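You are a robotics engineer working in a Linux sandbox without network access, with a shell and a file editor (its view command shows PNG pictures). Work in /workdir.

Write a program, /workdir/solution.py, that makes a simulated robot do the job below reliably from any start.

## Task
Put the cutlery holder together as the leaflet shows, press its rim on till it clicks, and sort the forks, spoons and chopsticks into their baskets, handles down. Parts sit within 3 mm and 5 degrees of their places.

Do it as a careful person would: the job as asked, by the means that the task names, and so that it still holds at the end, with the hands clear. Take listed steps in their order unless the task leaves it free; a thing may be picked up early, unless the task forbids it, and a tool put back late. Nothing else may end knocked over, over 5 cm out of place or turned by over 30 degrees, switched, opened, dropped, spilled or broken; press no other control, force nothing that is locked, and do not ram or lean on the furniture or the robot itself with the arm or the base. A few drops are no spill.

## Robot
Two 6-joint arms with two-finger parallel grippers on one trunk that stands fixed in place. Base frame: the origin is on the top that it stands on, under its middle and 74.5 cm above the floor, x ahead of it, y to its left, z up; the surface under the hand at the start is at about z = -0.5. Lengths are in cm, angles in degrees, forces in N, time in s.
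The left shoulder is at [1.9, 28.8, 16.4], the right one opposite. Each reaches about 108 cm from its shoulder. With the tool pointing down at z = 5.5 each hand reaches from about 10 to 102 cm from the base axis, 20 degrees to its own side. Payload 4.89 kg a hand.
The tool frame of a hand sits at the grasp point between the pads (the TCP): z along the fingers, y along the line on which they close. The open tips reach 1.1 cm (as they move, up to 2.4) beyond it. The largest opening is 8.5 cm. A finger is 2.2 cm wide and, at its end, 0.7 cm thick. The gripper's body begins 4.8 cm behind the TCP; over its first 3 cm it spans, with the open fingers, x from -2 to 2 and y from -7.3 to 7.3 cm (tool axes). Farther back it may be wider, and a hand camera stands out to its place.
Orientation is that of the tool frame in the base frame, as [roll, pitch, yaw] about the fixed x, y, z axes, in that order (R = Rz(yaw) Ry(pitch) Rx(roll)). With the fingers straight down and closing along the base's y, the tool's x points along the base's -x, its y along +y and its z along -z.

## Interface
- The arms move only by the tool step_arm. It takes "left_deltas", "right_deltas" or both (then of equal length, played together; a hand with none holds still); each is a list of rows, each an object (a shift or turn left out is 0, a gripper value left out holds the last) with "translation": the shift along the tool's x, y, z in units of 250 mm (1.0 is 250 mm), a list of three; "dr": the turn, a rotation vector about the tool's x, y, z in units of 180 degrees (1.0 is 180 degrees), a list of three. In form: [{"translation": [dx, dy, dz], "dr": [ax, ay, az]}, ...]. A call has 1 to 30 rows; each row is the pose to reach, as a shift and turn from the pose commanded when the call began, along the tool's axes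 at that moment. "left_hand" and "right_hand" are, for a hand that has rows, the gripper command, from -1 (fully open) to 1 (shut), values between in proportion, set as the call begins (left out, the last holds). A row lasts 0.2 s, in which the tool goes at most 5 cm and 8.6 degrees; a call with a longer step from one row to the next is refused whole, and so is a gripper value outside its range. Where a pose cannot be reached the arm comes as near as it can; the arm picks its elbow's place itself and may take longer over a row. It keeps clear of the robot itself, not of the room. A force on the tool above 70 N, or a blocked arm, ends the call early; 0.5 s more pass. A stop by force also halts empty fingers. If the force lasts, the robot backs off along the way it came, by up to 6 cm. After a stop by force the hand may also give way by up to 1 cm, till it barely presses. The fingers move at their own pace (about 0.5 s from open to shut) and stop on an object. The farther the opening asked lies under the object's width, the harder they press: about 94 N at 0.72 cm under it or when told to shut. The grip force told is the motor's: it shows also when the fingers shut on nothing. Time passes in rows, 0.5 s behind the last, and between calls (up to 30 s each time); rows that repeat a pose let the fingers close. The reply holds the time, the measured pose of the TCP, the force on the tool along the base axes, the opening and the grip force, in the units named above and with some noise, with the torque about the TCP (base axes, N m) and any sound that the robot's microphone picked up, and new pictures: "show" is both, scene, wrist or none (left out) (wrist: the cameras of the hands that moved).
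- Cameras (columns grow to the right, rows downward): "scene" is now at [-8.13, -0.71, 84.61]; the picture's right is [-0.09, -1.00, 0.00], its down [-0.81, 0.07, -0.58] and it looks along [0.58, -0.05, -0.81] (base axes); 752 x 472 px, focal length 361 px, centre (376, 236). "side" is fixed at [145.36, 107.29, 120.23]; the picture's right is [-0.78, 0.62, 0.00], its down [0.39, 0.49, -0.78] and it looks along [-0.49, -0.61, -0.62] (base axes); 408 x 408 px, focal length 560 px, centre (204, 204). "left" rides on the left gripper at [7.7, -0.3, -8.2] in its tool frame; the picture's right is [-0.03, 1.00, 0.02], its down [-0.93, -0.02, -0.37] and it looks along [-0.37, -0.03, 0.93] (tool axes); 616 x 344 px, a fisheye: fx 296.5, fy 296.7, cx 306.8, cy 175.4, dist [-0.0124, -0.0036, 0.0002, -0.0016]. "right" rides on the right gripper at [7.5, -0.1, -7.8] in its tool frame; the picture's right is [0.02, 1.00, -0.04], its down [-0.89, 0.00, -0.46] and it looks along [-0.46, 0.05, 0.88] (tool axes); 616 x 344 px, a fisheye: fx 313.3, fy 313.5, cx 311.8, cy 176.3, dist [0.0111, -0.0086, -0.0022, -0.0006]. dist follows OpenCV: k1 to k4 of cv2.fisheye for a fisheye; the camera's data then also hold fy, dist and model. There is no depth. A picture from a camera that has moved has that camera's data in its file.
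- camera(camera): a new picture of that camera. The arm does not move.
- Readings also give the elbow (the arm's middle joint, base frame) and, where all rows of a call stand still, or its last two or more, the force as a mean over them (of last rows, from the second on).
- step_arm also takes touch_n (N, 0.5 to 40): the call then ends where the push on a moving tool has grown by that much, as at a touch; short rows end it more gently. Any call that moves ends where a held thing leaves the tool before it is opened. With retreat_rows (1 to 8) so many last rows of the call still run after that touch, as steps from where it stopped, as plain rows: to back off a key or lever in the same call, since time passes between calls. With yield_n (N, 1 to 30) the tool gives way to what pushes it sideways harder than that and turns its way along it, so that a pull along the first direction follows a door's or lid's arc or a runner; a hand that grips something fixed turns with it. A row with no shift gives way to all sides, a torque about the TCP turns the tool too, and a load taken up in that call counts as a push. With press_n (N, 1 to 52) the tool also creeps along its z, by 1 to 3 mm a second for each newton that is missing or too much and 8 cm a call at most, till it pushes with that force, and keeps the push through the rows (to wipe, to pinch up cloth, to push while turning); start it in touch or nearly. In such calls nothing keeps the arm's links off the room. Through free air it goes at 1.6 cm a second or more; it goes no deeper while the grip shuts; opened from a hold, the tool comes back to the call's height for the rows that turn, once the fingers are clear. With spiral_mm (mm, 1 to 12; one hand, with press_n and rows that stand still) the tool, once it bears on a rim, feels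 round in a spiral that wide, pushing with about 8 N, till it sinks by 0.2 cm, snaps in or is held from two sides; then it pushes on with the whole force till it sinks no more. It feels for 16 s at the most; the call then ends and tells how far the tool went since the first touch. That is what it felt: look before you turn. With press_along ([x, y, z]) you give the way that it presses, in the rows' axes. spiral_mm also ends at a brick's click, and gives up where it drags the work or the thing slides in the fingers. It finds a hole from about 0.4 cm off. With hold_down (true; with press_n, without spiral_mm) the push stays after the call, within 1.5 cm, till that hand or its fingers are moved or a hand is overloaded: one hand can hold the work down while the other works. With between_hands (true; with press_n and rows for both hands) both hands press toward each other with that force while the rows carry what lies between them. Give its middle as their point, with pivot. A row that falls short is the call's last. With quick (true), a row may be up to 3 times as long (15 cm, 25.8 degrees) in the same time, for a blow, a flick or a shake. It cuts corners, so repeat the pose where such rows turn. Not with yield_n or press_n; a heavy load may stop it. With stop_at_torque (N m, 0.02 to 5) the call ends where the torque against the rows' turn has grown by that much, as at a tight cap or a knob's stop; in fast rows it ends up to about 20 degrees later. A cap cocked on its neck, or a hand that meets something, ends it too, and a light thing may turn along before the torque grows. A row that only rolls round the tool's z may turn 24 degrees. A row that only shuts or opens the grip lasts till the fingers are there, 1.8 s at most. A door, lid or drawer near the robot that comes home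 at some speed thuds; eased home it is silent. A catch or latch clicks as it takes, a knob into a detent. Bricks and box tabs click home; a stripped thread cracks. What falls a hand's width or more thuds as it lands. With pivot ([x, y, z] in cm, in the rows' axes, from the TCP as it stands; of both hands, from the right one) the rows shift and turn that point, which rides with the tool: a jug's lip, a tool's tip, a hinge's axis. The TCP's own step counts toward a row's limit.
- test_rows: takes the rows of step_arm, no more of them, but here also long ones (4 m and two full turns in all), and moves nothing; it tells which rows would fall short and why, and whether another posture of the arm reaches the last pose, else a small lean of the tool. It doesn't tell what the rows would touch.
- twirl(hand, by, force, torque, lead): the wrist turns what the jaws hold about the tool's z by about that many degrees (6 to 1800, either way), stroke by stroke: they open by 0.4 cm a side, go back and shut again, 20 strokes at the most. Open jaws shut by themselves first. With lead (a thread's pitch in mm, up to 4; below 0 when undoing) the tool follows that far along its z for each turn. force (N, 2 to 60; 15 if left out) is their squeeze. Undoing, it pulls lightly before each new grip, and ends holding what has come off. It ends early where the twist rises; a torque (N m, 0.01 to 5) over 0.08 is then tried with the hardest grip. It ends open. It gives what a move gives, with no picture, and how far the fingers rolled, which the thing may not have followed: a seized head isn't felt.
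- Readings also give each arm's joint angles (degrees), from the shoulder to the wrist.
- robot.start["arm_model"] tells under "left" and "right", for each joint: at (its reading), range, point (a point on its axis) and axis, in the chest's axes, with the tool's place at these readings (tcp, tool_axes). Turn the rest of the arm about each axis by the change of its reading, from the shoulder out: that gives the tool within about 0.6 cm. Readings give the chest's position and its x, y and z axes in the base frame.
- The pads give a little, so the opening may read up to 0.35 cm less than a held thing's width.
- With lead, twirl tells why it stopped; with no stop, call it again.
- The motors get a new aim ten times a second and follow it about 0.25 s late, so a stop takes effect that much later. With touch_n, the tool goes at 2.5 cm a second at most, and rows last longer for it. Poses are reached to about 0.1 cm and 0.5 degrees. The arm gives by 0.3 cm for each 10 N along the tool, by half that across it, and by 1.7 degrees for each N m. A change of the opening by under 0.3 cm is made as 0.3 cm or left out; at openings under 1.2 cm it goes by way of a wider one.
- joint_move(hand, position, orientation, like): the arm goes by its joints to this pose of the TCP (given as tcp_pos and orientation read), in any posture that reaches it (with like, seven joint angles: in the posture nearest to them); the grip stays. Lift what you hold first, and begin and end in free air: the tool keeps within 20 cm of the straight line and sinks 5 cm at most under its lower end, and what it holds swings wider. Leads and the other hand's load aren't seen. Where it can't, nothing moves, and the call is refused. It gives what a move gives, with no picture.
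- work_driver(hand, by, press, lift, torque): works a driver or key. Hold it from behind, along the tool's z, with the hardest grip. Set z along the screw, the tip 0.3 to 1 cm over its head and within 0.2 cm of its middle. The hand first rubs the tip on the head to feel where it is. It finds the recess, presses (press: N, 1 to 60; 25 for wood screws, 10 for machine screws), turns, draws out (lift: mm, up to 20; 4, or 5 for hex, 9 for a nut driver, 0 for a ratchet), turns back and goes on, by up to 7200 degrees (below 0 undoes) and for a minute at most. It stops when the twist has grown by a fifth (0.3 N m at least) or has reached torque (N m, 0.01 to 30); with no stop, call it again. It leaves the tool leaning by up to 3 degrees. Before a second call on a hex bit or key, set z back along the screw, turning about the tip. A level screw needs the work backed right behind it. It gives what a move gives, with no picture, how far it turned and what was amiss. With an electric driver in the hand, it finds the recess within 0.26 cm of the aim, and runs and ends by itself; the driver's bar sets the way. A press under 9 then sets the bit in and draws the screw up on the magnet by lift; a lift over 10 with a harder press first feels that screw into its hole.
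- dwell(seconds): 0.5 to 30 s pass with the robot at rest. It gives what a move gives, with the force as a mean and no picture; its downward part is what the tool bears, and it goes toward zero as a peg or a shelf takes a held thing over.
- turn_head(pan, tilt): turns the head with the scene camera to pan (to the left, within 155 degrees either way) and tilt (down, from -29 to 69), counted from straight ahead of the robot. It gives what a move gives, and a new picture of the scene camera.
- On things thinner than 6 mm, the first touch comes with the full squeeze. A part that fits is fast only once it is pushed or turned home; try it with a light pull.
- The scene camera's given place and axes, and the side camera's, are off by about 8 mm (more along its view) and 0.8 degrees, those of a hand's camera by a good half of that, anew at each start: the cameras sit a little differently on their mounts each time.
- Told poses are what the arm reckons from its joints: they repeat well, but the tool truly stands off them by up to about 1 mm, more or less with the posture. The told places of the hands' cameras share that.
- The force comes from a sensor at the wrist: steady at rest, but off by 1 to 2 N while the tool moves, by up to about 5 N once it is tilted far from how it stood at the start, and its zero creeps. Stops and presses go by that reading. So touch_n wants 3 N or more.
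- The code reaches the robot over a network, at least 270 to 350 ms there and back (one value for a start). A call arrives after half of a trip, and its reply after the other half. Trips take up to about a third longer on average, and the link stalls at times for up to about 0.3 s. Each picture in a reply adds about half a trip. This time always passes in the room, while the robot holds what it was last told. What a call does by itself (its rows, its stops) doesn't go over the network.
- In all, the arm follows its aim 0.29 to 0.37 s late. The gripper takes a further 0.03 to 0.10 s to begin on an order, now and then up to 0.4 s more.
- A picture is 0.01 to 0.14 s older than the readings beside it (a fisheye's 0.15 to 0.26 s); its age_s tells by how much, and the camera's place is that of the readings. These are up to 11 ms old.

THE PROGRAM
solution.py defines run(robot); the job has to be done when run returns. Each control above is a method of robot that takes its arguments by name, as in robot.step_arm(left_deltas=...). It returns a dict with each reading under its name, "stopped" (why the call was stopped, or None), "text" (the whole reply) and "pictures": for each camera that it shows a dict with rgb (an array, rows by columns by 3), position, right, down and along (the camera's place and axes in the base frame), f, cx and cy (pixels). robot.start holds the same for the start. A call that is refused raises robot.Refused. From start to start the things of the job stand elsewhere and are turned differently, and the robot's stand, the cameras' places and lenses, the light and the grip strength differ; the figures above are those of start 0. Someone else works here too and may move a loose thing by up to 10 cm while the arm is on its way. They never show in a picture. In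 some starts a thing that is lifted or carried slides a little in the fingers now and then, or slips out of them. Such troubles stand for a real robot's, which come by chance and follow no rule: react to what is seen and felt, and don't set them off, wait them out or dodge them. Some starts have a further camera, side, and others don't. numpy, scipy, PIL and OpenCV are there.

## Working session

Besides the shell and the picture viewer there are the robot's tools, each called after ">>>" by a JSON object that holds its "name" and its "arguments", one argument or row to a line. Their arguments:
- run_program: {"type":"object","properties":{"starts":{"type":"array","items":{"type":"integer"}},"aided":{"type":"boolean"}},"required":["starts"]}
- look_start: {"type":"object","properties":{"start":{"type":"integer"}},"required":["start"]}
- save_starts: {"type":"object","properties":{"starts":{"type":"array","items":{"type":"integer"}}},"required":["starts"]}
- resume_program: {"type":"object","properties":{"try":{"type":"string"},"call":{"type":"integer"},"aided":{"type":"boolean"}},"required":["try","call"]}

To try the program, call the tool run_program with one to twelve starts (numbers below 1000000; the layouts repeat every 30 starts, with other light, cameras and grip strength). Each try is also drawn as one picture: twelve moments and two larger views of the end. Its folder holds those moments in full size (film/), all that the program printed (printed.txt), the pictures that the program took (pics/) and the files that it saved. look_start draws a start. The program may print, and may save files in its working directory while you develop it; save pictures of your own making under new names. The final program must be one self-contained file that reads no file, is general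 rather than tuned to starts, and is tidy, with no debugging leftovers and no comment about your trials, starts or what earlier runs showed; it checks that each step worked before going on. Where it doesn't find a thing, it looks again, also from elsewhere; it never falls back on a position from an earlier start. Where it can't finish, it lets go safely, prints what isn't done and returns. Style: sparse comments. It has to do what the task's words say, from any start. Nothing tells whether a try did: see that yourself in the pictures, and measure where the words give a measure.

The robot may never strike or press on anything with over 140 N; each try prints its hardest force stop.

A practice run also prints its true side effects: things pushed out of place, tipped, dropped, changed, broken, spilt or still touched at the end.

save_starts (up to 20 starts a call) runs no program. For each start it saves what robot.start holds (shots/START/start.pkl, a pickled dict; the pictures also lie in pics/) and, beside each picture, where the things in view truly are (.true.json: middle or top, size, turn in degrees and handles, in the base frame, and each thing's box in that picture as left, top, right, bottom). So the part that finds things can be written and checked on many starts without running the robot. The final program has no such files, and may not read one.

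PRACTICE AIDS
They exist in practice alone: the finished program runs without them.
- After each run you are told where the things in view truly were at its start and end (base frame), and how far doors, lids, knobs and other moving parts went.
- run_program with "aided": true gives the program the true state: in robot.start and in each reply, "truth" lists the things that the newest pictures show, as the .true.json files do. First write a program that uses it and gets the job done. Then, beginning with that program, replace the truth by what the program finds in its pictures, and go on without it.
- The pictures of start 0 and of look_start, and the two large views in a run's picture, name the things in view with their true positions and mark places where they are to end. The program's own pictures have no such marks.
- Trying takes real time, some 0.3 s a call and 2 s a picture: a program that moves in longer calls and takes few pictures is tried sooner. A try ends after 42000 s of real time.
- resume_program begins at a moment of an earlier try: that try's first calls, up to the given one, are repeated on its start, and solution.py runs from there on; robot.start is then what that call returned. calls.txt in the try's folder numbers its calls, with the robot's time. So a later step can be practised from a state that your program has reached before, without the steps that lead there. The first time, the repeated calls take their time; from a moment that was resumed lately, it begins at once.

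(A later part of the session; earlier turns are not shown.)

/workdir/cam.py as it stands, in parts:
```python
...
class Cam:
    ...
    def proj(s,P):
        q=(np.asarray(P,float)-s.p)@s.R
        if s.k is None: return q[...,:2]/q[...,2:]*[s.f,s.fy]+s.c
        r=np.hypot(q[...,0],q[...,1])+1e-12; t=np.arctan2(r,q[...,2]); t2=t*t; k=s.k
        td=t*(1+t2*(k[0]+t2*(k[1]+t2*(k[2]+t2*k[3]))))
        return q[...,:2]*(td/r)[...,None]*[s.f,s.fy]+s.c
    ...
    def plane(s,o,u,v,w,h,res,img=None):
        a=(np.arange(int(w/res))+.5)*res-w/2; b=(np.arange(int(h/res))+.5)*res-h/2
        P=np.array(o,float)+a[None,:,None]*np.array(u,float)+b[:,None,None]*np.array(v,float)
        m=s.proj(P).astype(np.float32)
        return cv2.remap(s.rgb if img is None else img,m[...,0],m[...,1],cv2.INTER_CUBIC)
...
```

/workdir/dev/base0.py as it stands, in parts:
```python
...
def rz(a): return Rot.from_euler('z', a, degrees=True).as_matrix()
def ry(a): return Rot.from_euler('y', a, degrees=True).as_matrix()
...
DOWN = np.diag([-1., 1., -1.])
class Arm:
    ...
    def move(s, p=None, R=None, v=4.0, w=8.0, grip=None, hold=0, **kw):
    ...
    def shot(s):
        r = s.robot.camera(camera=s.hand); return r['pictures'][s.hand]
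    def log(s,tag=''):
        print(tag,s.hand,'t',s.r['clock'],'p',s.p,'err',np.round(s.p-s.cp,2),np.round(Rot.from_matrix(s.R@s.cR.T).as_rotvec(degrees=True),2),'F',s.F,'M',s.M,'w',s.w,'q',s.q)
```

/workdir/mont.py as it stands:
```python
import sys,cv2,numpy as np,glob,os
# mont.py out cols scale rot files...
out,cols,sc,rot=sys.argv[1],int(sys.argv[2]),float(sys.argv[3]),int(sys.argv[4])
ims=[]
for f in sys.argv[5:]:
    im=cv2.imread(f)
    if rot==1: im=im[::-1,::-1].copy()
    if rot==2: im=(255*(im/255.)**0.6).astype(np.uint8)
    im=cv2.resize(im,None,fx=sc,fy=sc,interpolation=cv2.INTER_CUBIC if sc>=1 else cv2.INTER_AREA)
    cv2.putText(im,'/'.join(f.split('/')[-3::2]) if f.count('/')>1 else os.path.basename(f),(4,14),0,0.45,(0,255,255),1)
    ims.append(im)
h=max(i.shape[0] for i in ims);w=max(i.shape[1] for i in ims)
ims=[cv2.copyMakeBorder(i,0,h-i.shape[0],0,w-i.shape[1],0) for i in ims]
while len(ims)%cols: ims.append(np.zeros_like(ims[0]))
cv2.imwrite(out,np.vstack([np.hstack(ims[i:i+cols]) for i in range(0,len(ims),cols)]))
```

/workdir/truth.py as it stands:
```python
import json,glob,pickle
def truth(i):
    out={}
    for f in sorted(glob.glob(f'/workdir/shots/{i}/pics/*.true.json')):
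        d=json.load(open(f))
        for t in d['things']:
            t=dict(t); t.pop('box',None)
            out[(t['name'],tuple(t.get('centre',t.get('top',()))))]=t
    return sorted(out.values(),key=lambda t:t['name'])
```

View /workdir/v/a.png

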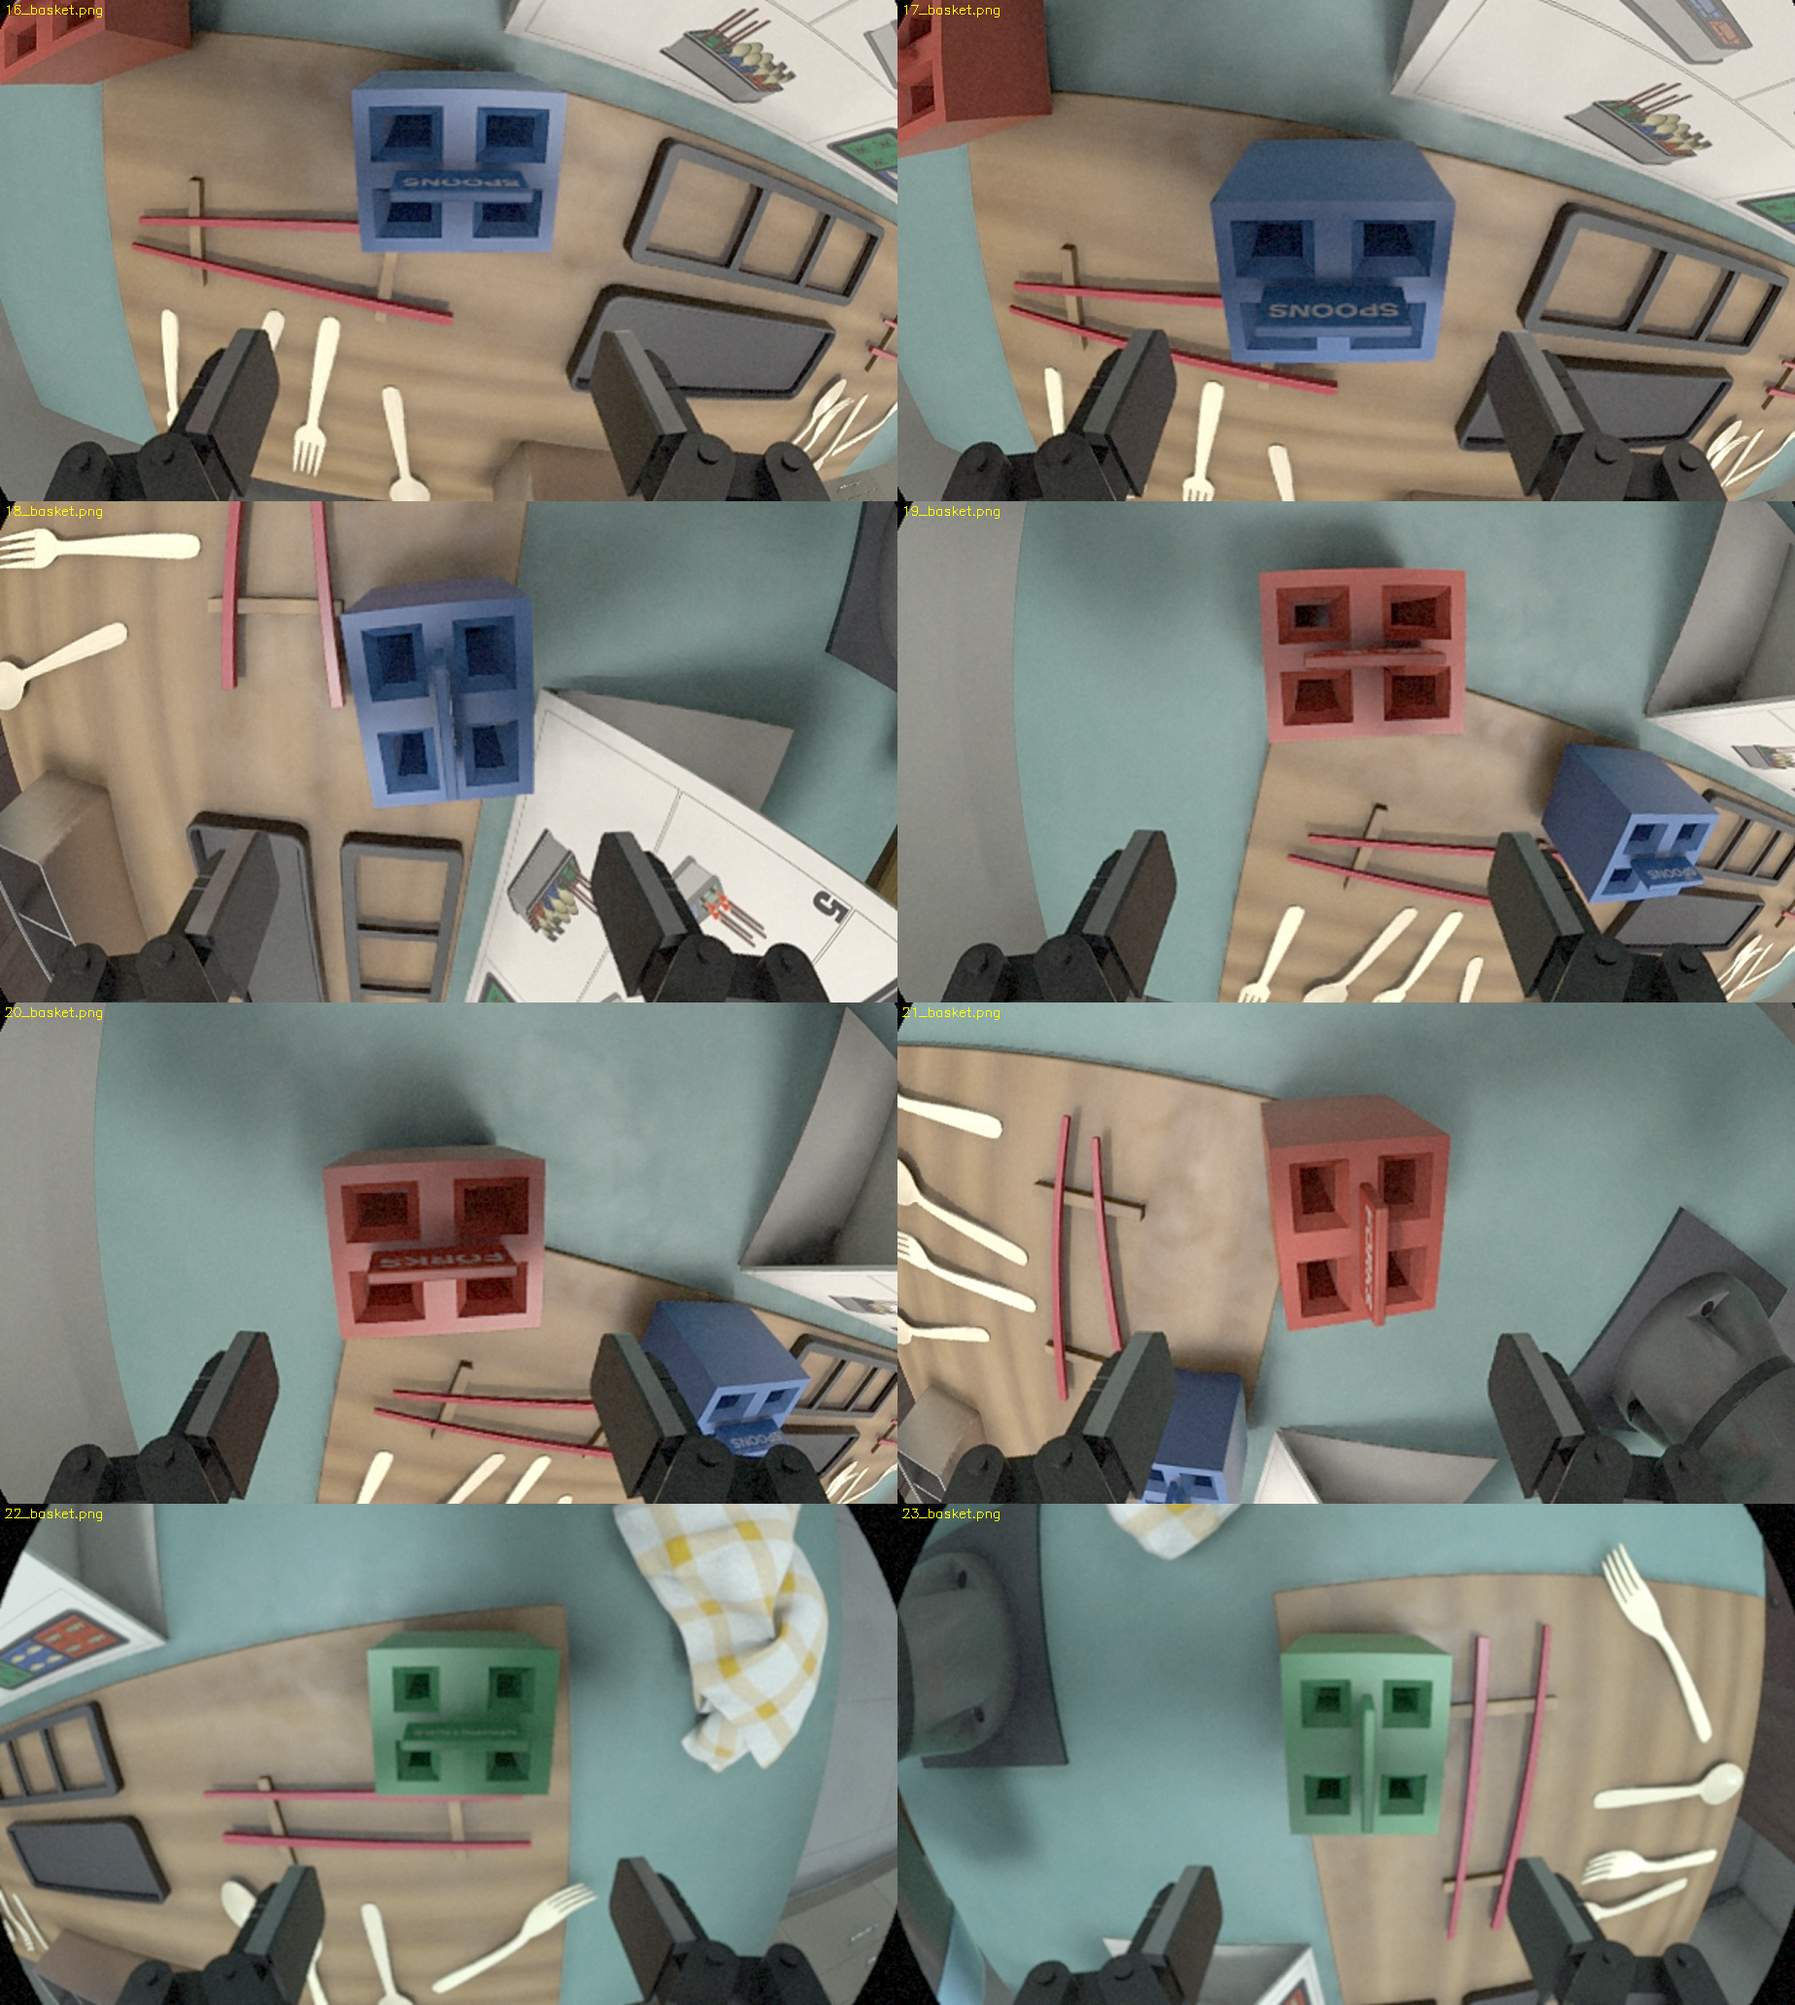

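View /workdir/v/b.png

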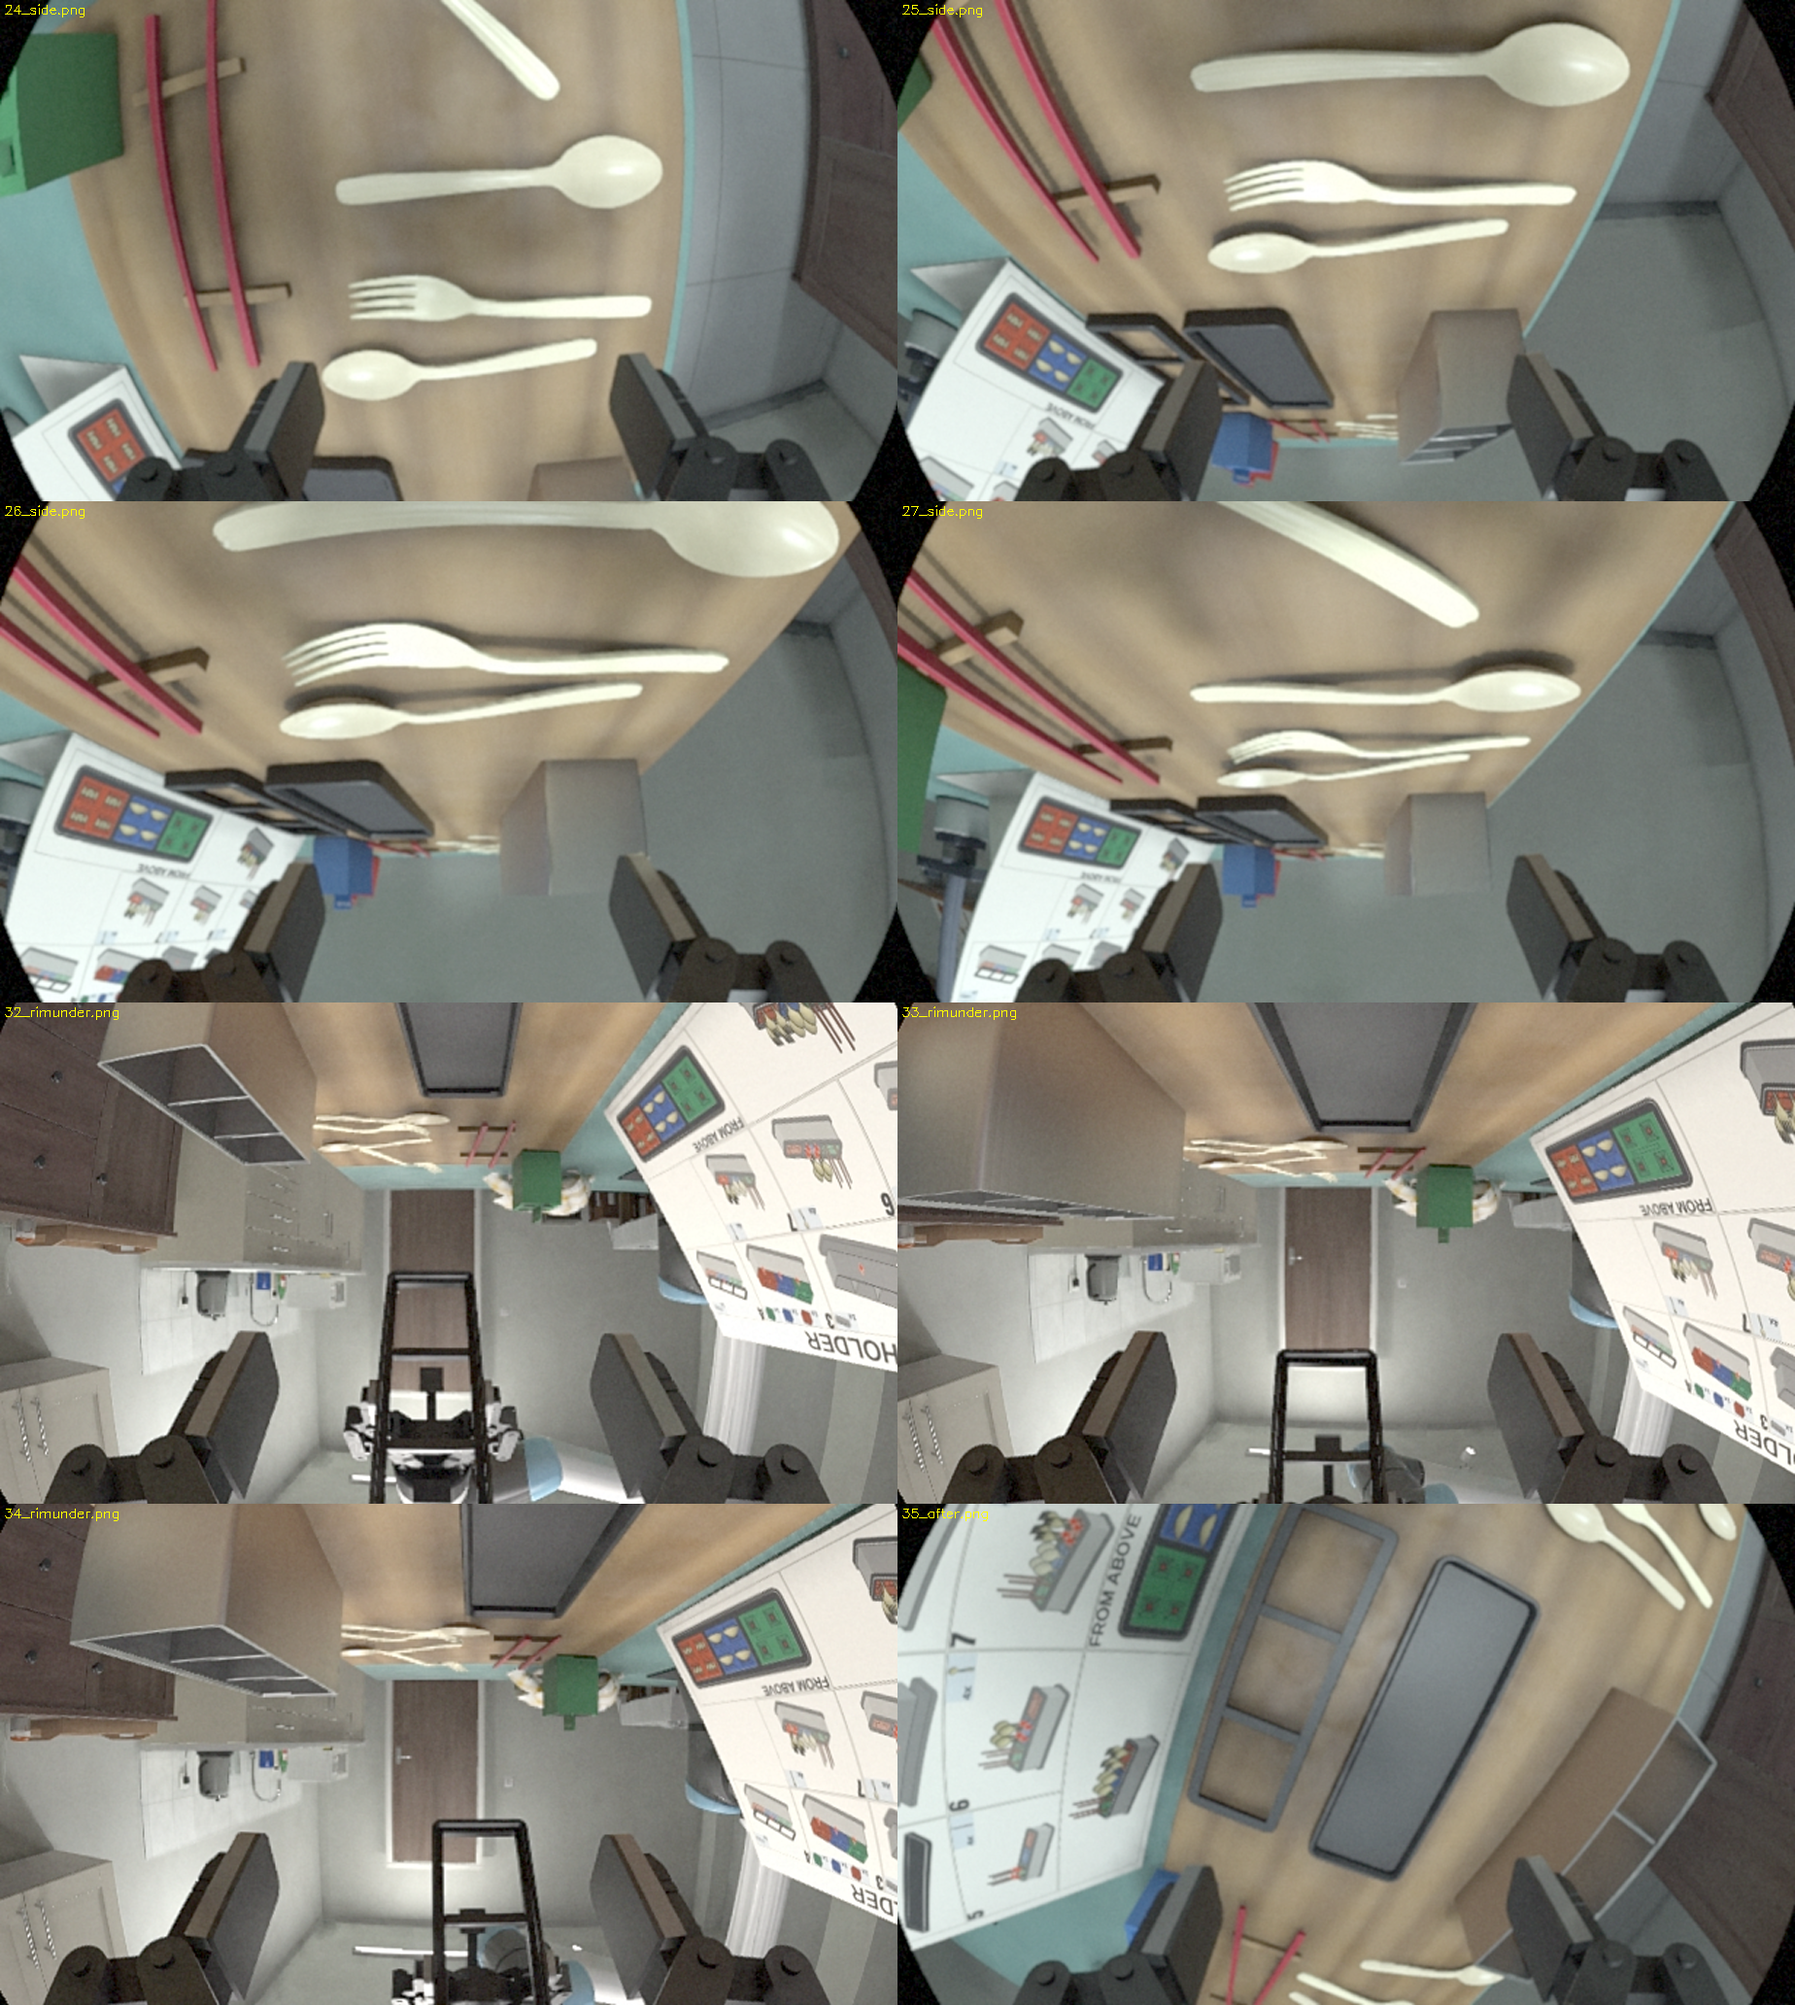

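>>> {"name": "save_starts", "arguments": {
  "starts": [30,33,35,60,63,65,93,1003,1023,49]
}}

```text
shots/30: start.pkl, pics/000_scene.true.json, pics/000_right.true.json, pics/000_left.true.json, pics/000_side.true.json
shots/33: start.pkl, pics/000_scene.true.json, pics/000_right.true.json, pics/000_left.true.json, pics/000_side.true.json
shots/35: start.pkl, pics/000_scene.true.json, pics/000_right.true.json, pics/000_left.true.json, pics/000_side.true.json
shots/60: start.pkl, pics/000_scene.true.json, pics/000_right.true.json, pics/000_left.true.json, pics/000_side.true.json
shots/63: start.pkl, pics/000_scene.true.json, pics/000_right.true.json, pics/000_left.true.json, pics/000_side.true.json
shots/65: start.pkl, pics/000_scene.true.json, pics/000_right.true.json, pics/000_left.true.json, pics/000_side.true.json
shots/93: start.pkl, pics/000_scene.true.json, pics/000_right.true.json, pics/000_left.true.json, pics/000_side.true.json
shots/1003: start.pkl, pics/000_scene.true.json, pics/000_right.true.json, pics/000_left.true.json, pics/000_side.true.json
shots/1023: start.pkl, pics/000_scene.true.json, pics/000_right.true.json, pics/000_left.true.json, pics/000_side.true.json
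shots/49: start.pkl, pics/000_scene.true.json, pics/000_right.true.json, pics/000_left.true.json, pics/000_side.true.json
```

```bash
cd /workdir; python3 -c "
from truth import *
import os
for i in [3,33,63,93,1023,5,35]:
    print(i,os.path.exists(f'shots/{i}/pics/000_side.png'),'; '.join('%s %s %d'%(t['name'].split()[1][:2]+('B' if 'basket' in t['name'] else ''),t['centre'][:2],t['yaw']) for t in truth(i)))
for i in sorted(map(int,os.listdir('shots'))):
    for t in truth(i):
        if 'basket' not in t['name'] and t['tilt']: print(i,t)
"; python3 mont.py v/a.png 2 1 0 shots/{3,33,19,49}/pics/000_scene.png
```

```text
3 True spB [39.4, -13.7] 126; fo [64.8, -23.1] -13; fo [62.5, -12.7] -3; fo [55.1, 42.4] 5; fo [55.7, 58.6] 81; sp [60.5, -18.0] -5; sp [61.5, -7.8] 168; sp [54.1, 33.4] 1; sp [52.1, 47.3] -6; chB [46.8, 57.3] 105; ch [49.4, -15.5] 92; ch [46.0, -16.7] -82; ch [42.7, 46.5] 105; ch [38.4, 45.6] 103; foB [37.1, -35.3] -63; sl [60.2, 18.5] -85
33 True spB [39.4, -13.7] 126; fo [64.8, -23.1] -13; fo [62.5, -12.7] -3; fo [55.1, 42.4] 5; fo [55.7, 58.5] 82; sp [60.5, -18.0] -5; sp [61.5, -7.8] 168; sp [54.1, 33.4] 1; sp [52.1, 47.3] -6; chB [46.8, 57.3] 105; ch [49.4, -15.5] 92; ch [46.0, -16.7] -82; ch [42.7, 46.5] 105; ch [38.4, 45.6] 103; foB [38.1, -35.3] -61; sl [60.2, 18.5] -85
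63 True spB [39.4, -13.7] 126; fo [64.8, -23.1] -13; fo [62.5, -12.7] -3; fo [55.1, 42.4] 5; fo [55.6, 58.6] 81; sp [60.5, -18.0] -5; sp [61.5, -7.8] 168; sp [54.1, 33.4] 1; sp [52.1, 47.3] -6; chB [46.8, 57.3] 105; ch [49.4, -15.5] 92; ch [46.0, -16.7] -82; ch [42.7, 46.5] 105; ch [38.4, 45.6] 103; foB [37.5, -35.7] -65; sl [60.2, 18.5] -85
93 True spB [39.4, -13.7] 126; fo [64.8, -23.1] -13; fo [62.5, -12.7] -3; fo [55.1, 42.4] 5; fo [55.7, 58.6] 81; sp [60.5, -18.0] -5; sp [61.5, -7.8] 168; sp [54.1, 33.4] 1; sp [52.1, 47.3] -6; chB [46.8, 57.3] 105; ch [49.4, -15.5] 92; ch [46.0, -16.7] -82; ch [42.7, 46.5] 105; ch [38.4, 45.6] 103; foB [37.7, -35.4] -67; sl [60.2, 18.5] -85
1023 True spB [39.4, -13.7] 126; fo [64.8, -23.1] -13; fo [62.5, -12.7] -3; fo [55.1, 42.4] 5; fo [55.6, 58.6] 81; sp [60.5, -18.0] -5; sp [61.5, -7.8] 168; sp [54.1, 33.4] 1; sp [52.1, 47.3] -6; chB [46.8, 57.3] 105; ch [49.4, -15.5] 92; ch [46.0, -16.7] -82; ch [42.7, 46.5] 105; ch [38.4, 45.6] 103; foB [37.6, -35.4] -64; sl [60.2, 18.5] -85
5 True spB [37.9, -20.2] -100; fo [60.6, -35.1] -174; fo [59.9, -24.1] 5; fo [55.3, 27.2] -3; fo [53.5, 41.6] 38; sp [62.0, -31.4] 8; sp [61.6, -18.9] 10; sp [58.1, 22.8] -2; sp [56.1, 33.2] 0; chB [34.8, 28.2] -71; ch [49.3, -27.8] -92; ch [45.3, -27.6] 89; ch [44.4, 34.9] 86; ch [40.9, 35.1] -86; foB [35.4, -45.7] -39; sl [63.4, 6.9] -101
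35 True spB [37.9, -20.2] -100; fo [60.6, -35.1] -174; fo [59.9, -24.1] 5; fo [55.3, 27.3] -3; fo [53.5, 41.6] 38; sp [62.0, -31.4] 8; sp [61.6, -18.9] 10; sp [58.0, 22.8] -2; sp [56.1, 33.2] 0; chB [34.8, 28.2] -71; ch [49.3, -27.8] -92; ch [45.4, -27.5] 89; ch [44.4, 34.9] 86; ch [40.9, 35.1] -86; foB [35.4, -45.3] -39; sl [63.4, 6.9] -101
2 {'name': 'cream fork', 'centre': [50.3, 44.0, 0.7], 'size': [16.4, 2.5, 1.2], 'yaw': -93.0, 'tilt': 4, 'foot_top_z': [-0.4, 1.8]}
3 {'name': 'cream fork', 'centre': [55.7, 58.6, 1.0], 'size': [16.4, 2.5, 1.2], 'yaw': 81.0, 'tilt': 4, 'foot_top_z': [0.0, 2.0]}
7 {'name': 'red chopstick', 'centre': [44.4, 40.4, 1.4], 'size': [21.0, 0.7, 0.7], 'yaw': -75.0, 'tilt': 2, 'foot_top_z': [0.6, 2.2]}
12 {'name': 'red chopstick', 'centre': [54.2, -22.2, 0.7], 'size': [21.0, 0.7, 0.7], 'yaw': -104.0, 'tilt': 2, 'foot_top_z': [-0.1, 1.4]}
13 {'name': 'cream fork', 'centre': [62.8, 55.3, 0.7], 'size': [16.4, 2.5, 1.2], 'yaw': -47.0, 'tilt': 4, 'foot_top_z': [-0.5, 1.8]}
14 {'name': 'cream fork', 'centre': [57.2, 51.9, 0.8], 'size': [16.4, 2.5, 1.2], 'yaw': -47.0, 'tilt': 1, 'foot_top_z': [0.0, 1.6]}
17 {'name': 'cream fork', 'centre': [58.8, 40.8, 0.7], 'size': [16.4, 2.5, 1.2], 'yaw': -89.0, 'tilt': 4, 'foot_top_z': [-0.4, 1.8]}
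18 {'name': 'red chopstick', 'centre': [56.3, 41.9, 0.8], 'size': [21.0, 0.7, 0.7], 'yaw': 66.0, 'tilt': 3, 'foot_top_z': [-0.1, 1.7]}
19 {'name': 'cream fork', 'centre': [49.5, 54.3, 1.1], 'size': [16.4, 2.5, 1.2], 'yaw': 154.0, 'tilt': 1, 'foot_top_z': [0.5, 1.7]}
19 {'name': 'red chopstick', 'centre': [37.1, -20.1, 1.3], 'size': [21.0, 0.7, 0.7], 'yaw': -107.0, 'tilt': 3, 'foot_top_z': [0.4, 2.3]}
22 {'name': 'cream fork', 'centre': [56.5, 40.4, 1.2], 'size': [16.4, 2.5, 1.2], 'yaw': -64.0, 'tilt': 1, 'foot_top_z': [0.4, 1.9]}
24 {'name': 'red chopstick', 'centre': [46.5, -31.2, 1.2], 'size': [21.0, 0.7, 0.7], 'yaw': -115.0, 'tilt': 3, 'foot_top_z': [0.3, 2.2]}
24 {'name': 'red chopstick', 'centre': [46.2, 31.2, 1.2], 'size': [21.0, 0.7, 0.7], 'yaw': 109.0, 'tilt': 3, 'foot_top_z': [0.3, 2.2]}
29 {'name': 'cream fork', 'centre': [57.7, 33.6, 0.4], 'size': [16.4, 2.5, 1.2], 'yaw': -123.0, 'tilt': 4, 'foot_top_z': [-0.7, 1.5]}
33 {'name': 'cream fork', 'centre': [55.7, 58.5, 1.0], 'size': [16.4, 2.5, 1.2], 'yaw': 82.0, 'tilt': 4, 'foot_top_z': [0.1, 2.0]}
49 {'name': 'cream fork', 'centre': [49.5, 54.3, 1.1], 'size': [16.4, 2.5, 1.2], 'yaw': 154.0, 'tilt': 1, 'foot_top_z': [0.5, 1.7]}
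49 {'name': 'red chopstick', 'centre': [37.1, -20.1, 1.3], 'size': [21.0, 0.7, 0.7], 'yaw': -107.0, 'tilt': 3, 'foot_top_z': [0.4, 2.3]}
63 {'name': 'cream fork', 'centre': [55.6, 58.6, 1.0], 'size': [16.4, 2.5, 1.2], 'yaw': 81.0, 'tilt': 4, 'foot_top_z': [0.0, 2.0]}
93 {'name': 'cream fork', 'centre': [55.7, 58.6, 1.0], 'size': [16.4, 2.5, 1.2], 'yaw': 81.0, 'tilt': 4, 'foot_top_z': [0.0, 2.0]}
1003 {'name': 'cream fork', 'centre': [62.8, 55.3, 0.7], 'size': [16.4, 2.5, 1.2], 'yaw': -47.0, 'tilt': 4, 'foot_top_z': [-0.5, 1.8]}
1023 {'name': 'cream fork', 'centre': [55.6, 58.6, 1.0], 'size': [16.4, 2.5, 1.2], 'yaw': 81.0, 'tilt': 5, 'foot_top_z': [0.0, 2.0]}
```

View /workdir/v/a.png

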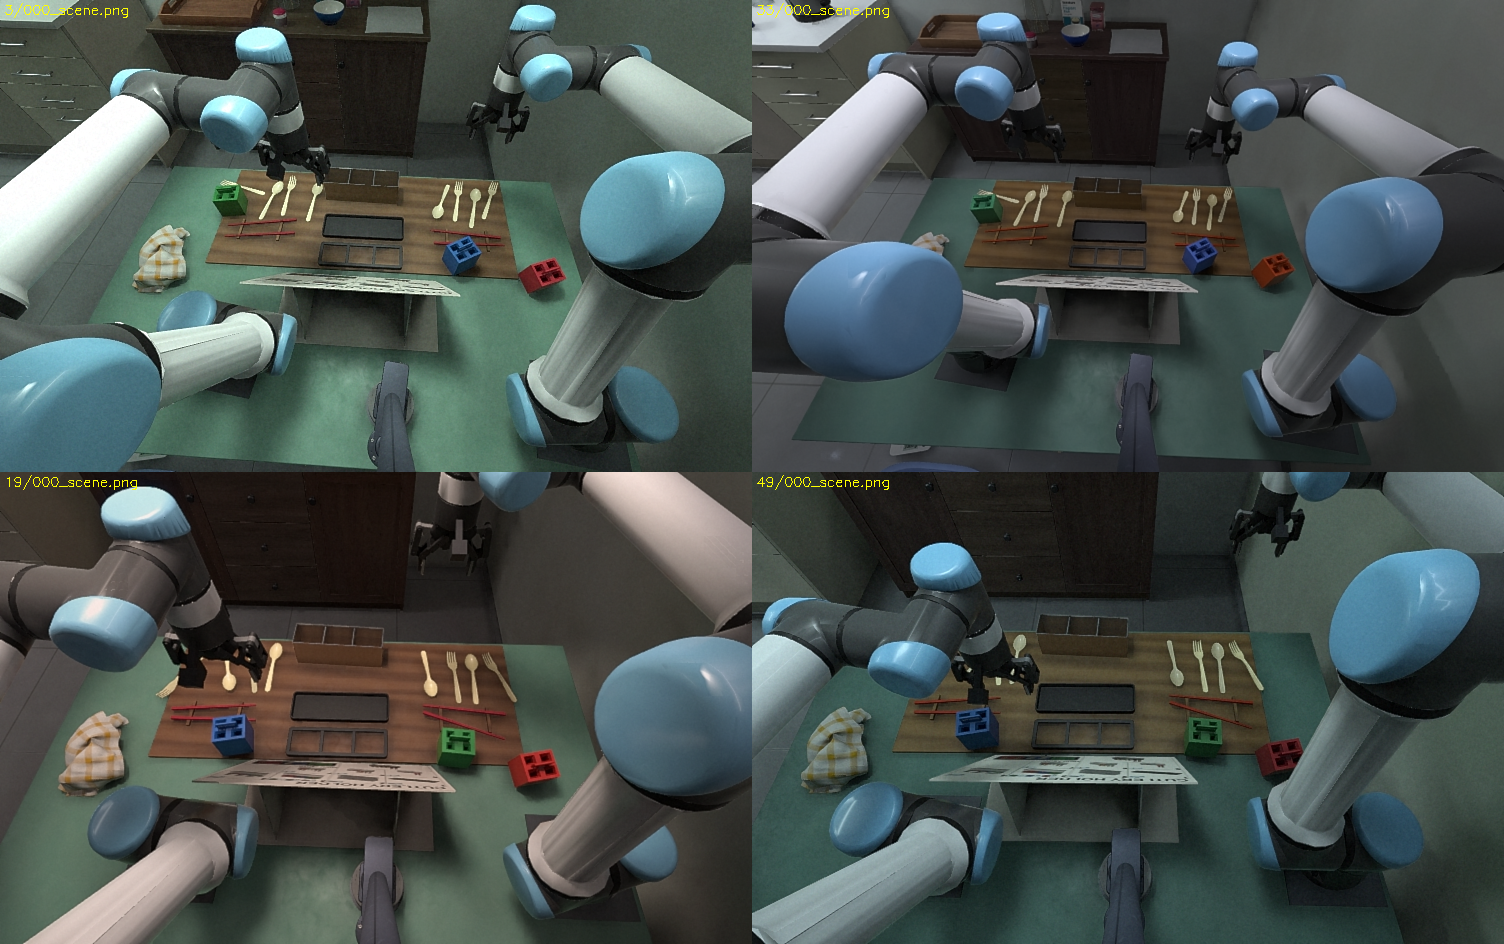

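```bash
cd /workdir; cat > t1.py <<'E'
from cam import *
from truth import *
import os,time
def rot2(a): a=np.radians(a); return np.array([[np.cos(a),-np.sin(a)],[np.sin(a),np.cos(a)]])
def find_tray(c):
    res=.4; o=np.array([48,2,1.3])
    im=c.plane(o,[0,1,0],[1,0,0],90,60,res).astype(np.float32)+4
    wood=np.clip((im[...,0]-im[...,2])/im.sum(-1),-.08,.3)
    g=(np.arange(-38,39))*res; X,Y=np.meshgrid(g,g,indexing='ij'); best=(-9,)
    for yaw in np.arange(-24,25,1.):
        a=np.radians(yaw); x=X*np.cos(a)+Y*np.sin(a); y=-X*np.sin(a)+Y*np.cos(a)
        def m(cx,cy,hx,hy):
            k=np.clip((hx-abs(x-cx))/res+.5,0,1)*np.clip((hy-abs(y-cy))/res+.5,0,1); return cv2.filter2D(wood,-1,(k/k.sum()).astype(np.float32))
        s=[m(4.6,0,.5,12)-m(3.2,0,.6,12),m(-5,0,.4,12)-m(-3.4,0,.6,12),m(0,13,4,.6)-m(0,11.5,4,.6),m(0,-13,4,.6)-m(0,-11.5,4,.6)]
        s=np.min(s,0)+np.mean(s,0)-m(0,0,3,11)
        i,j=np.unravel_index(s.argmax(),s.shape)
        if s[i,j]>best[0]: best=(s[i,j],o[0]-30+(i+.5)*res,o[1]-45+(j+.5)*res,yaw)
    return best
out={};ims=[]
for i in range(30):
    c=Cam(f'shots/{i}/pics/000_scene.png'); s,x,y,yaw=find_tray(c)
    z=[t for t in truth(i) if 'sleeve' in t['name']][0]['foot_top_z'][0]
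    R=rot2(yaw); W=lambda a,b,h:np.r_[R@[a,b]+[x,y],z+h]
    K=[W(-16.6,21,-.5),W(-16.6,-21,-.5),W(-31.5,-21,25.4),W(-31.5,21,25.4)]
    print(i,'%.2f'%s,'%.1f %.1f %.0f'%(x,y,yaw),'corners',K[3].round(1),K[2].round(1))
    out[i]=(x,y,yaw,z)
    im=c.rgb[:,:,::-1].copy(); cv2.polylines(im,[c.proj(K).round().astype(np.int32)],True,(0,0,255),1)
    cv2.polylines(im,[c.proj([W(a,b,1.6) for a,b in [(4,12.3),(4,-12.3),(-4,-12.3),(-4,12.3)]]).round().astype(np.int32)],True,(0,255,255),1)
    ims.append(im[200:350,200:520])
json.dump(out,open('trays.json','w'))
cv2.imwrite('v/a.png',np.vstack([np.hstack(ims[i:i+5]) for i in range(0,30,5)]))
E
python3 t1.py
```

```text
0 0.23 50.2 -1.6 5 corners [17.  16.6 25.7] [ 20.7 -25.3  25.7]
1 0.26 45.8 -2.8 3 corners [13.2 16.5 25.8] [ 15.4 -25.4  25.8]
2 0.26 47.4 -3.6 8 corners [13.3 12.8 25.8] [ 19.1 -28.8  25.8]
3 0.23 47.8 15.2 6 corners [14.3 32.8 26.1] [18.7 -9.  26.1]
4 0.34 45.0 -4.0 -5 corners [15.5 19.7 25.4] [ 11.8 -22.2  25.4]
5 0.22 47.0 3.6 5 corners [13.8 21.8 25.5] [ 17.5 -20.1  25.5]
6 0.27 43.8 3.6 -5 corners [14.3 27.3 25.7] [ 10.6 -14.6  25.7]
7 0.19 49.0 7.2 -3 corners [18.6 29.8 26. ] [ 16.4 -12.1  26. ]
8 0.27 48.2 7.2 -5 corners [18.7 30.9 25.5] [ 15.  -11.   25.5]
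9 0.29 41.4 -6.0 0 corners [ 9.9 15.  25.4] [  9.9 -27.   25.4]
10 0.29 45.8 4.4 0 corners [14.3 25.4 26.1] [ 14.3 -16.6  26.1]
11 0.25 47.0 6.4 -2 corners [16.3 28.5 25.7] [ 14.8 -13.5  25.7]
12 0.19 52.6 8.8 9 corners [18.2 24.6 25.3] [ 24.8 -16.9  25.3]
13 0.31 54.2 10.0 -2 corners [23.5 32.1 25.7] [22.  -9.9 25.7]
14 0.27 45.4 10.0 0 corners [13.9 31.  25.7] [ 13.9 -11.   25.7]
15 0.22 43.8 2.4 3 corners [11.2 21.7 25.9] [ 13.4 -20.2  25.9]
16 0.22 47.0 -3.2 -1 corners [15.9 18.3 26. ] [ 15.1 -23.6  26. ]
17 0.21 41.8 -1.6 -1 corners [10.7 19.9 25.8] [  9.9 -22.   25.8]
18 0.30 54.6 8.4 -1 corners [23.5 29.9 25.4] [ 22.7 -12.   25.4]
19 0.13 43.0 10.8 0 corners [11.5 31.8 25.9] [ 11.5 -10.2  25.9]
20 0.27 41.4 1.6 -3 corners [11.  24.2 25.5] [  8.8 -17.7  25.5]
21 0.24 48.6 5.6 5 corners [15.4 23.8 26. ] [ 19.1 -18.1  26. ]
22 0.25 48.2 -0.8 -5 corners [18.7 22.9 26.1] [ 15.  -19.   26.1]
23 0.09 51.8 5.6 0 corners [20.3 26.6 25.5] [ 20.3 -15.4  25.5]
24 0.25 50.6 -2.0 0 corners [19.1 19.  25.8] [ 19.1 -23.   25.8]
25 0.21 51.0 3.6 -1 corners [19.9 25.1 25.9] [ 19.1 -16.8  25.9]
26 0.33 54.6 -4.0 -4 corners [24.6 19.1 26. ] [ 21.7 -22.8  26. ]
27 0.29 42.6 7.6 3 corners [10.  26.9 26.1] [ 12.2 -15.   26.1]
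28 0.21 52.2 1.6 4 corners [19.3 20.4 26. ] [ 22.2 -21.5  26. ]
29 0.31 43.0 -9.6 -6 corners [13.9 14.6 25.5] [  9.5 -27.2  25.5]
```

View /workdir/v/a.png

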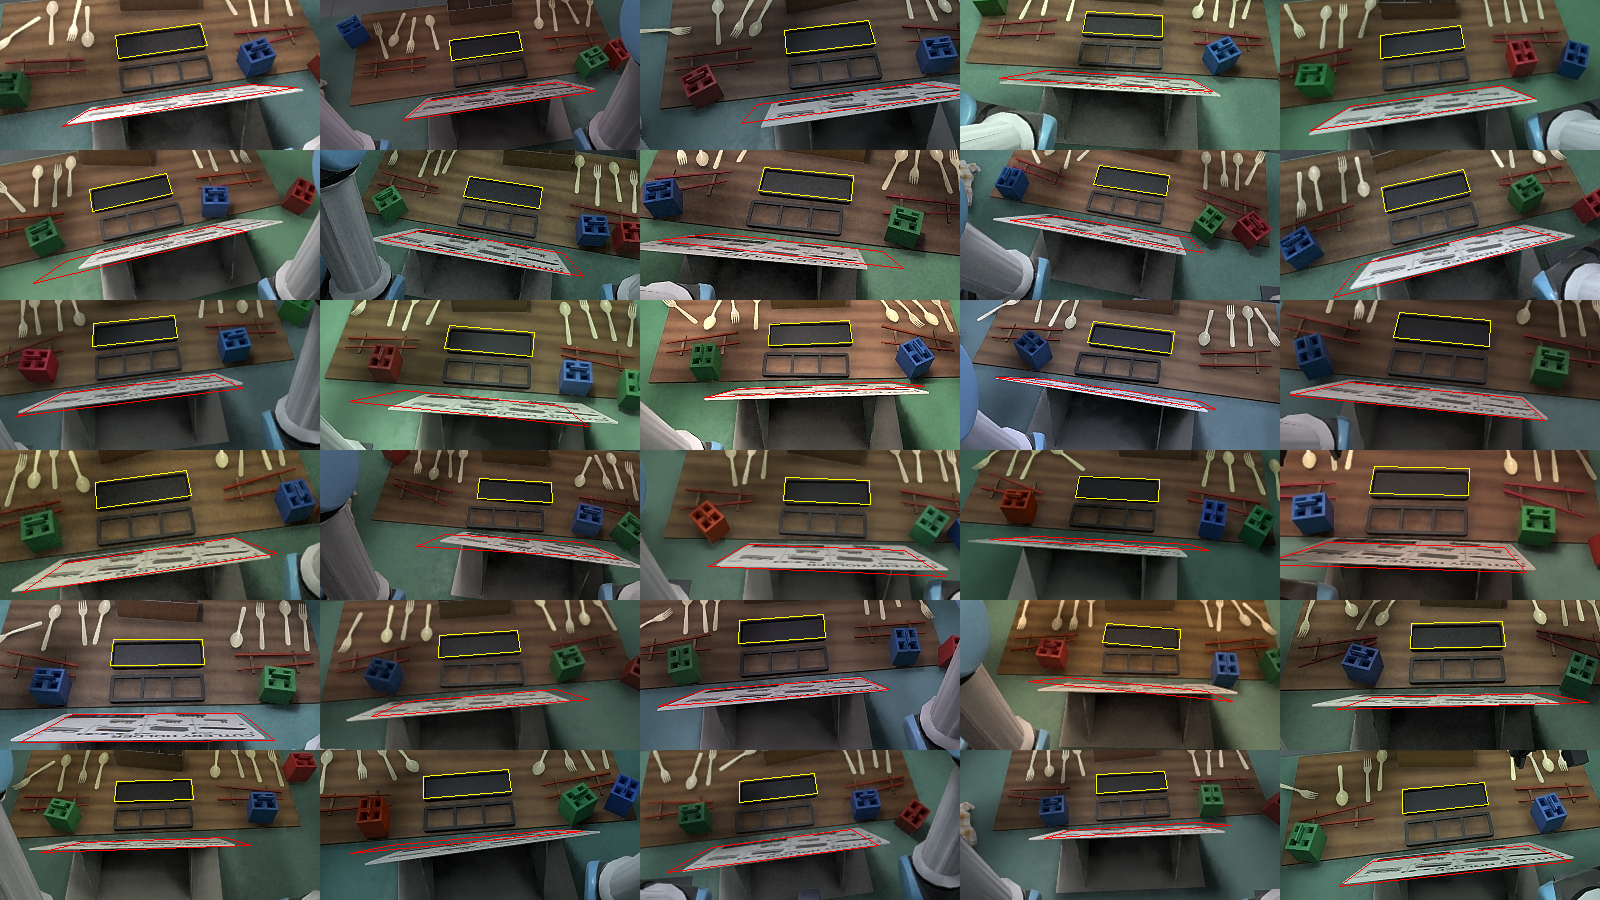

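```bash
cd /workdir; cat > dev/e3.py <<'E'
np.set_printoptions(suppress=True,precision=2)
def O(yaw,tilt=0): return rz(yaw)@ry(-tilt)@DOWN
def run(robot):
    L, R = Arm(robot,'left'), Arm(robot,'right')
    R.move([34,-2,30],O(175,0),grip=0)
    for p in ([25,-2,5],[19,-2,15],[14.0,-2,23.5]):
        p=np.array(p,float); o=O(180,50); n=np.array([.866,0,.5])
        R.move(p+n*5,o,hold=1); R.log()
        R.move(p-n*1,v=0.25,touch_n=4); R.log('touch'); print('tip',R.p+R.R[:,2]*2.4); R.shot()
        R.move(p+n*7)
    R.move([40,-2,30])
    robot.camera(camera='scene')
E
cat dev/base0.py dev/e3.py > solution.py
```

```text
(no output)
```

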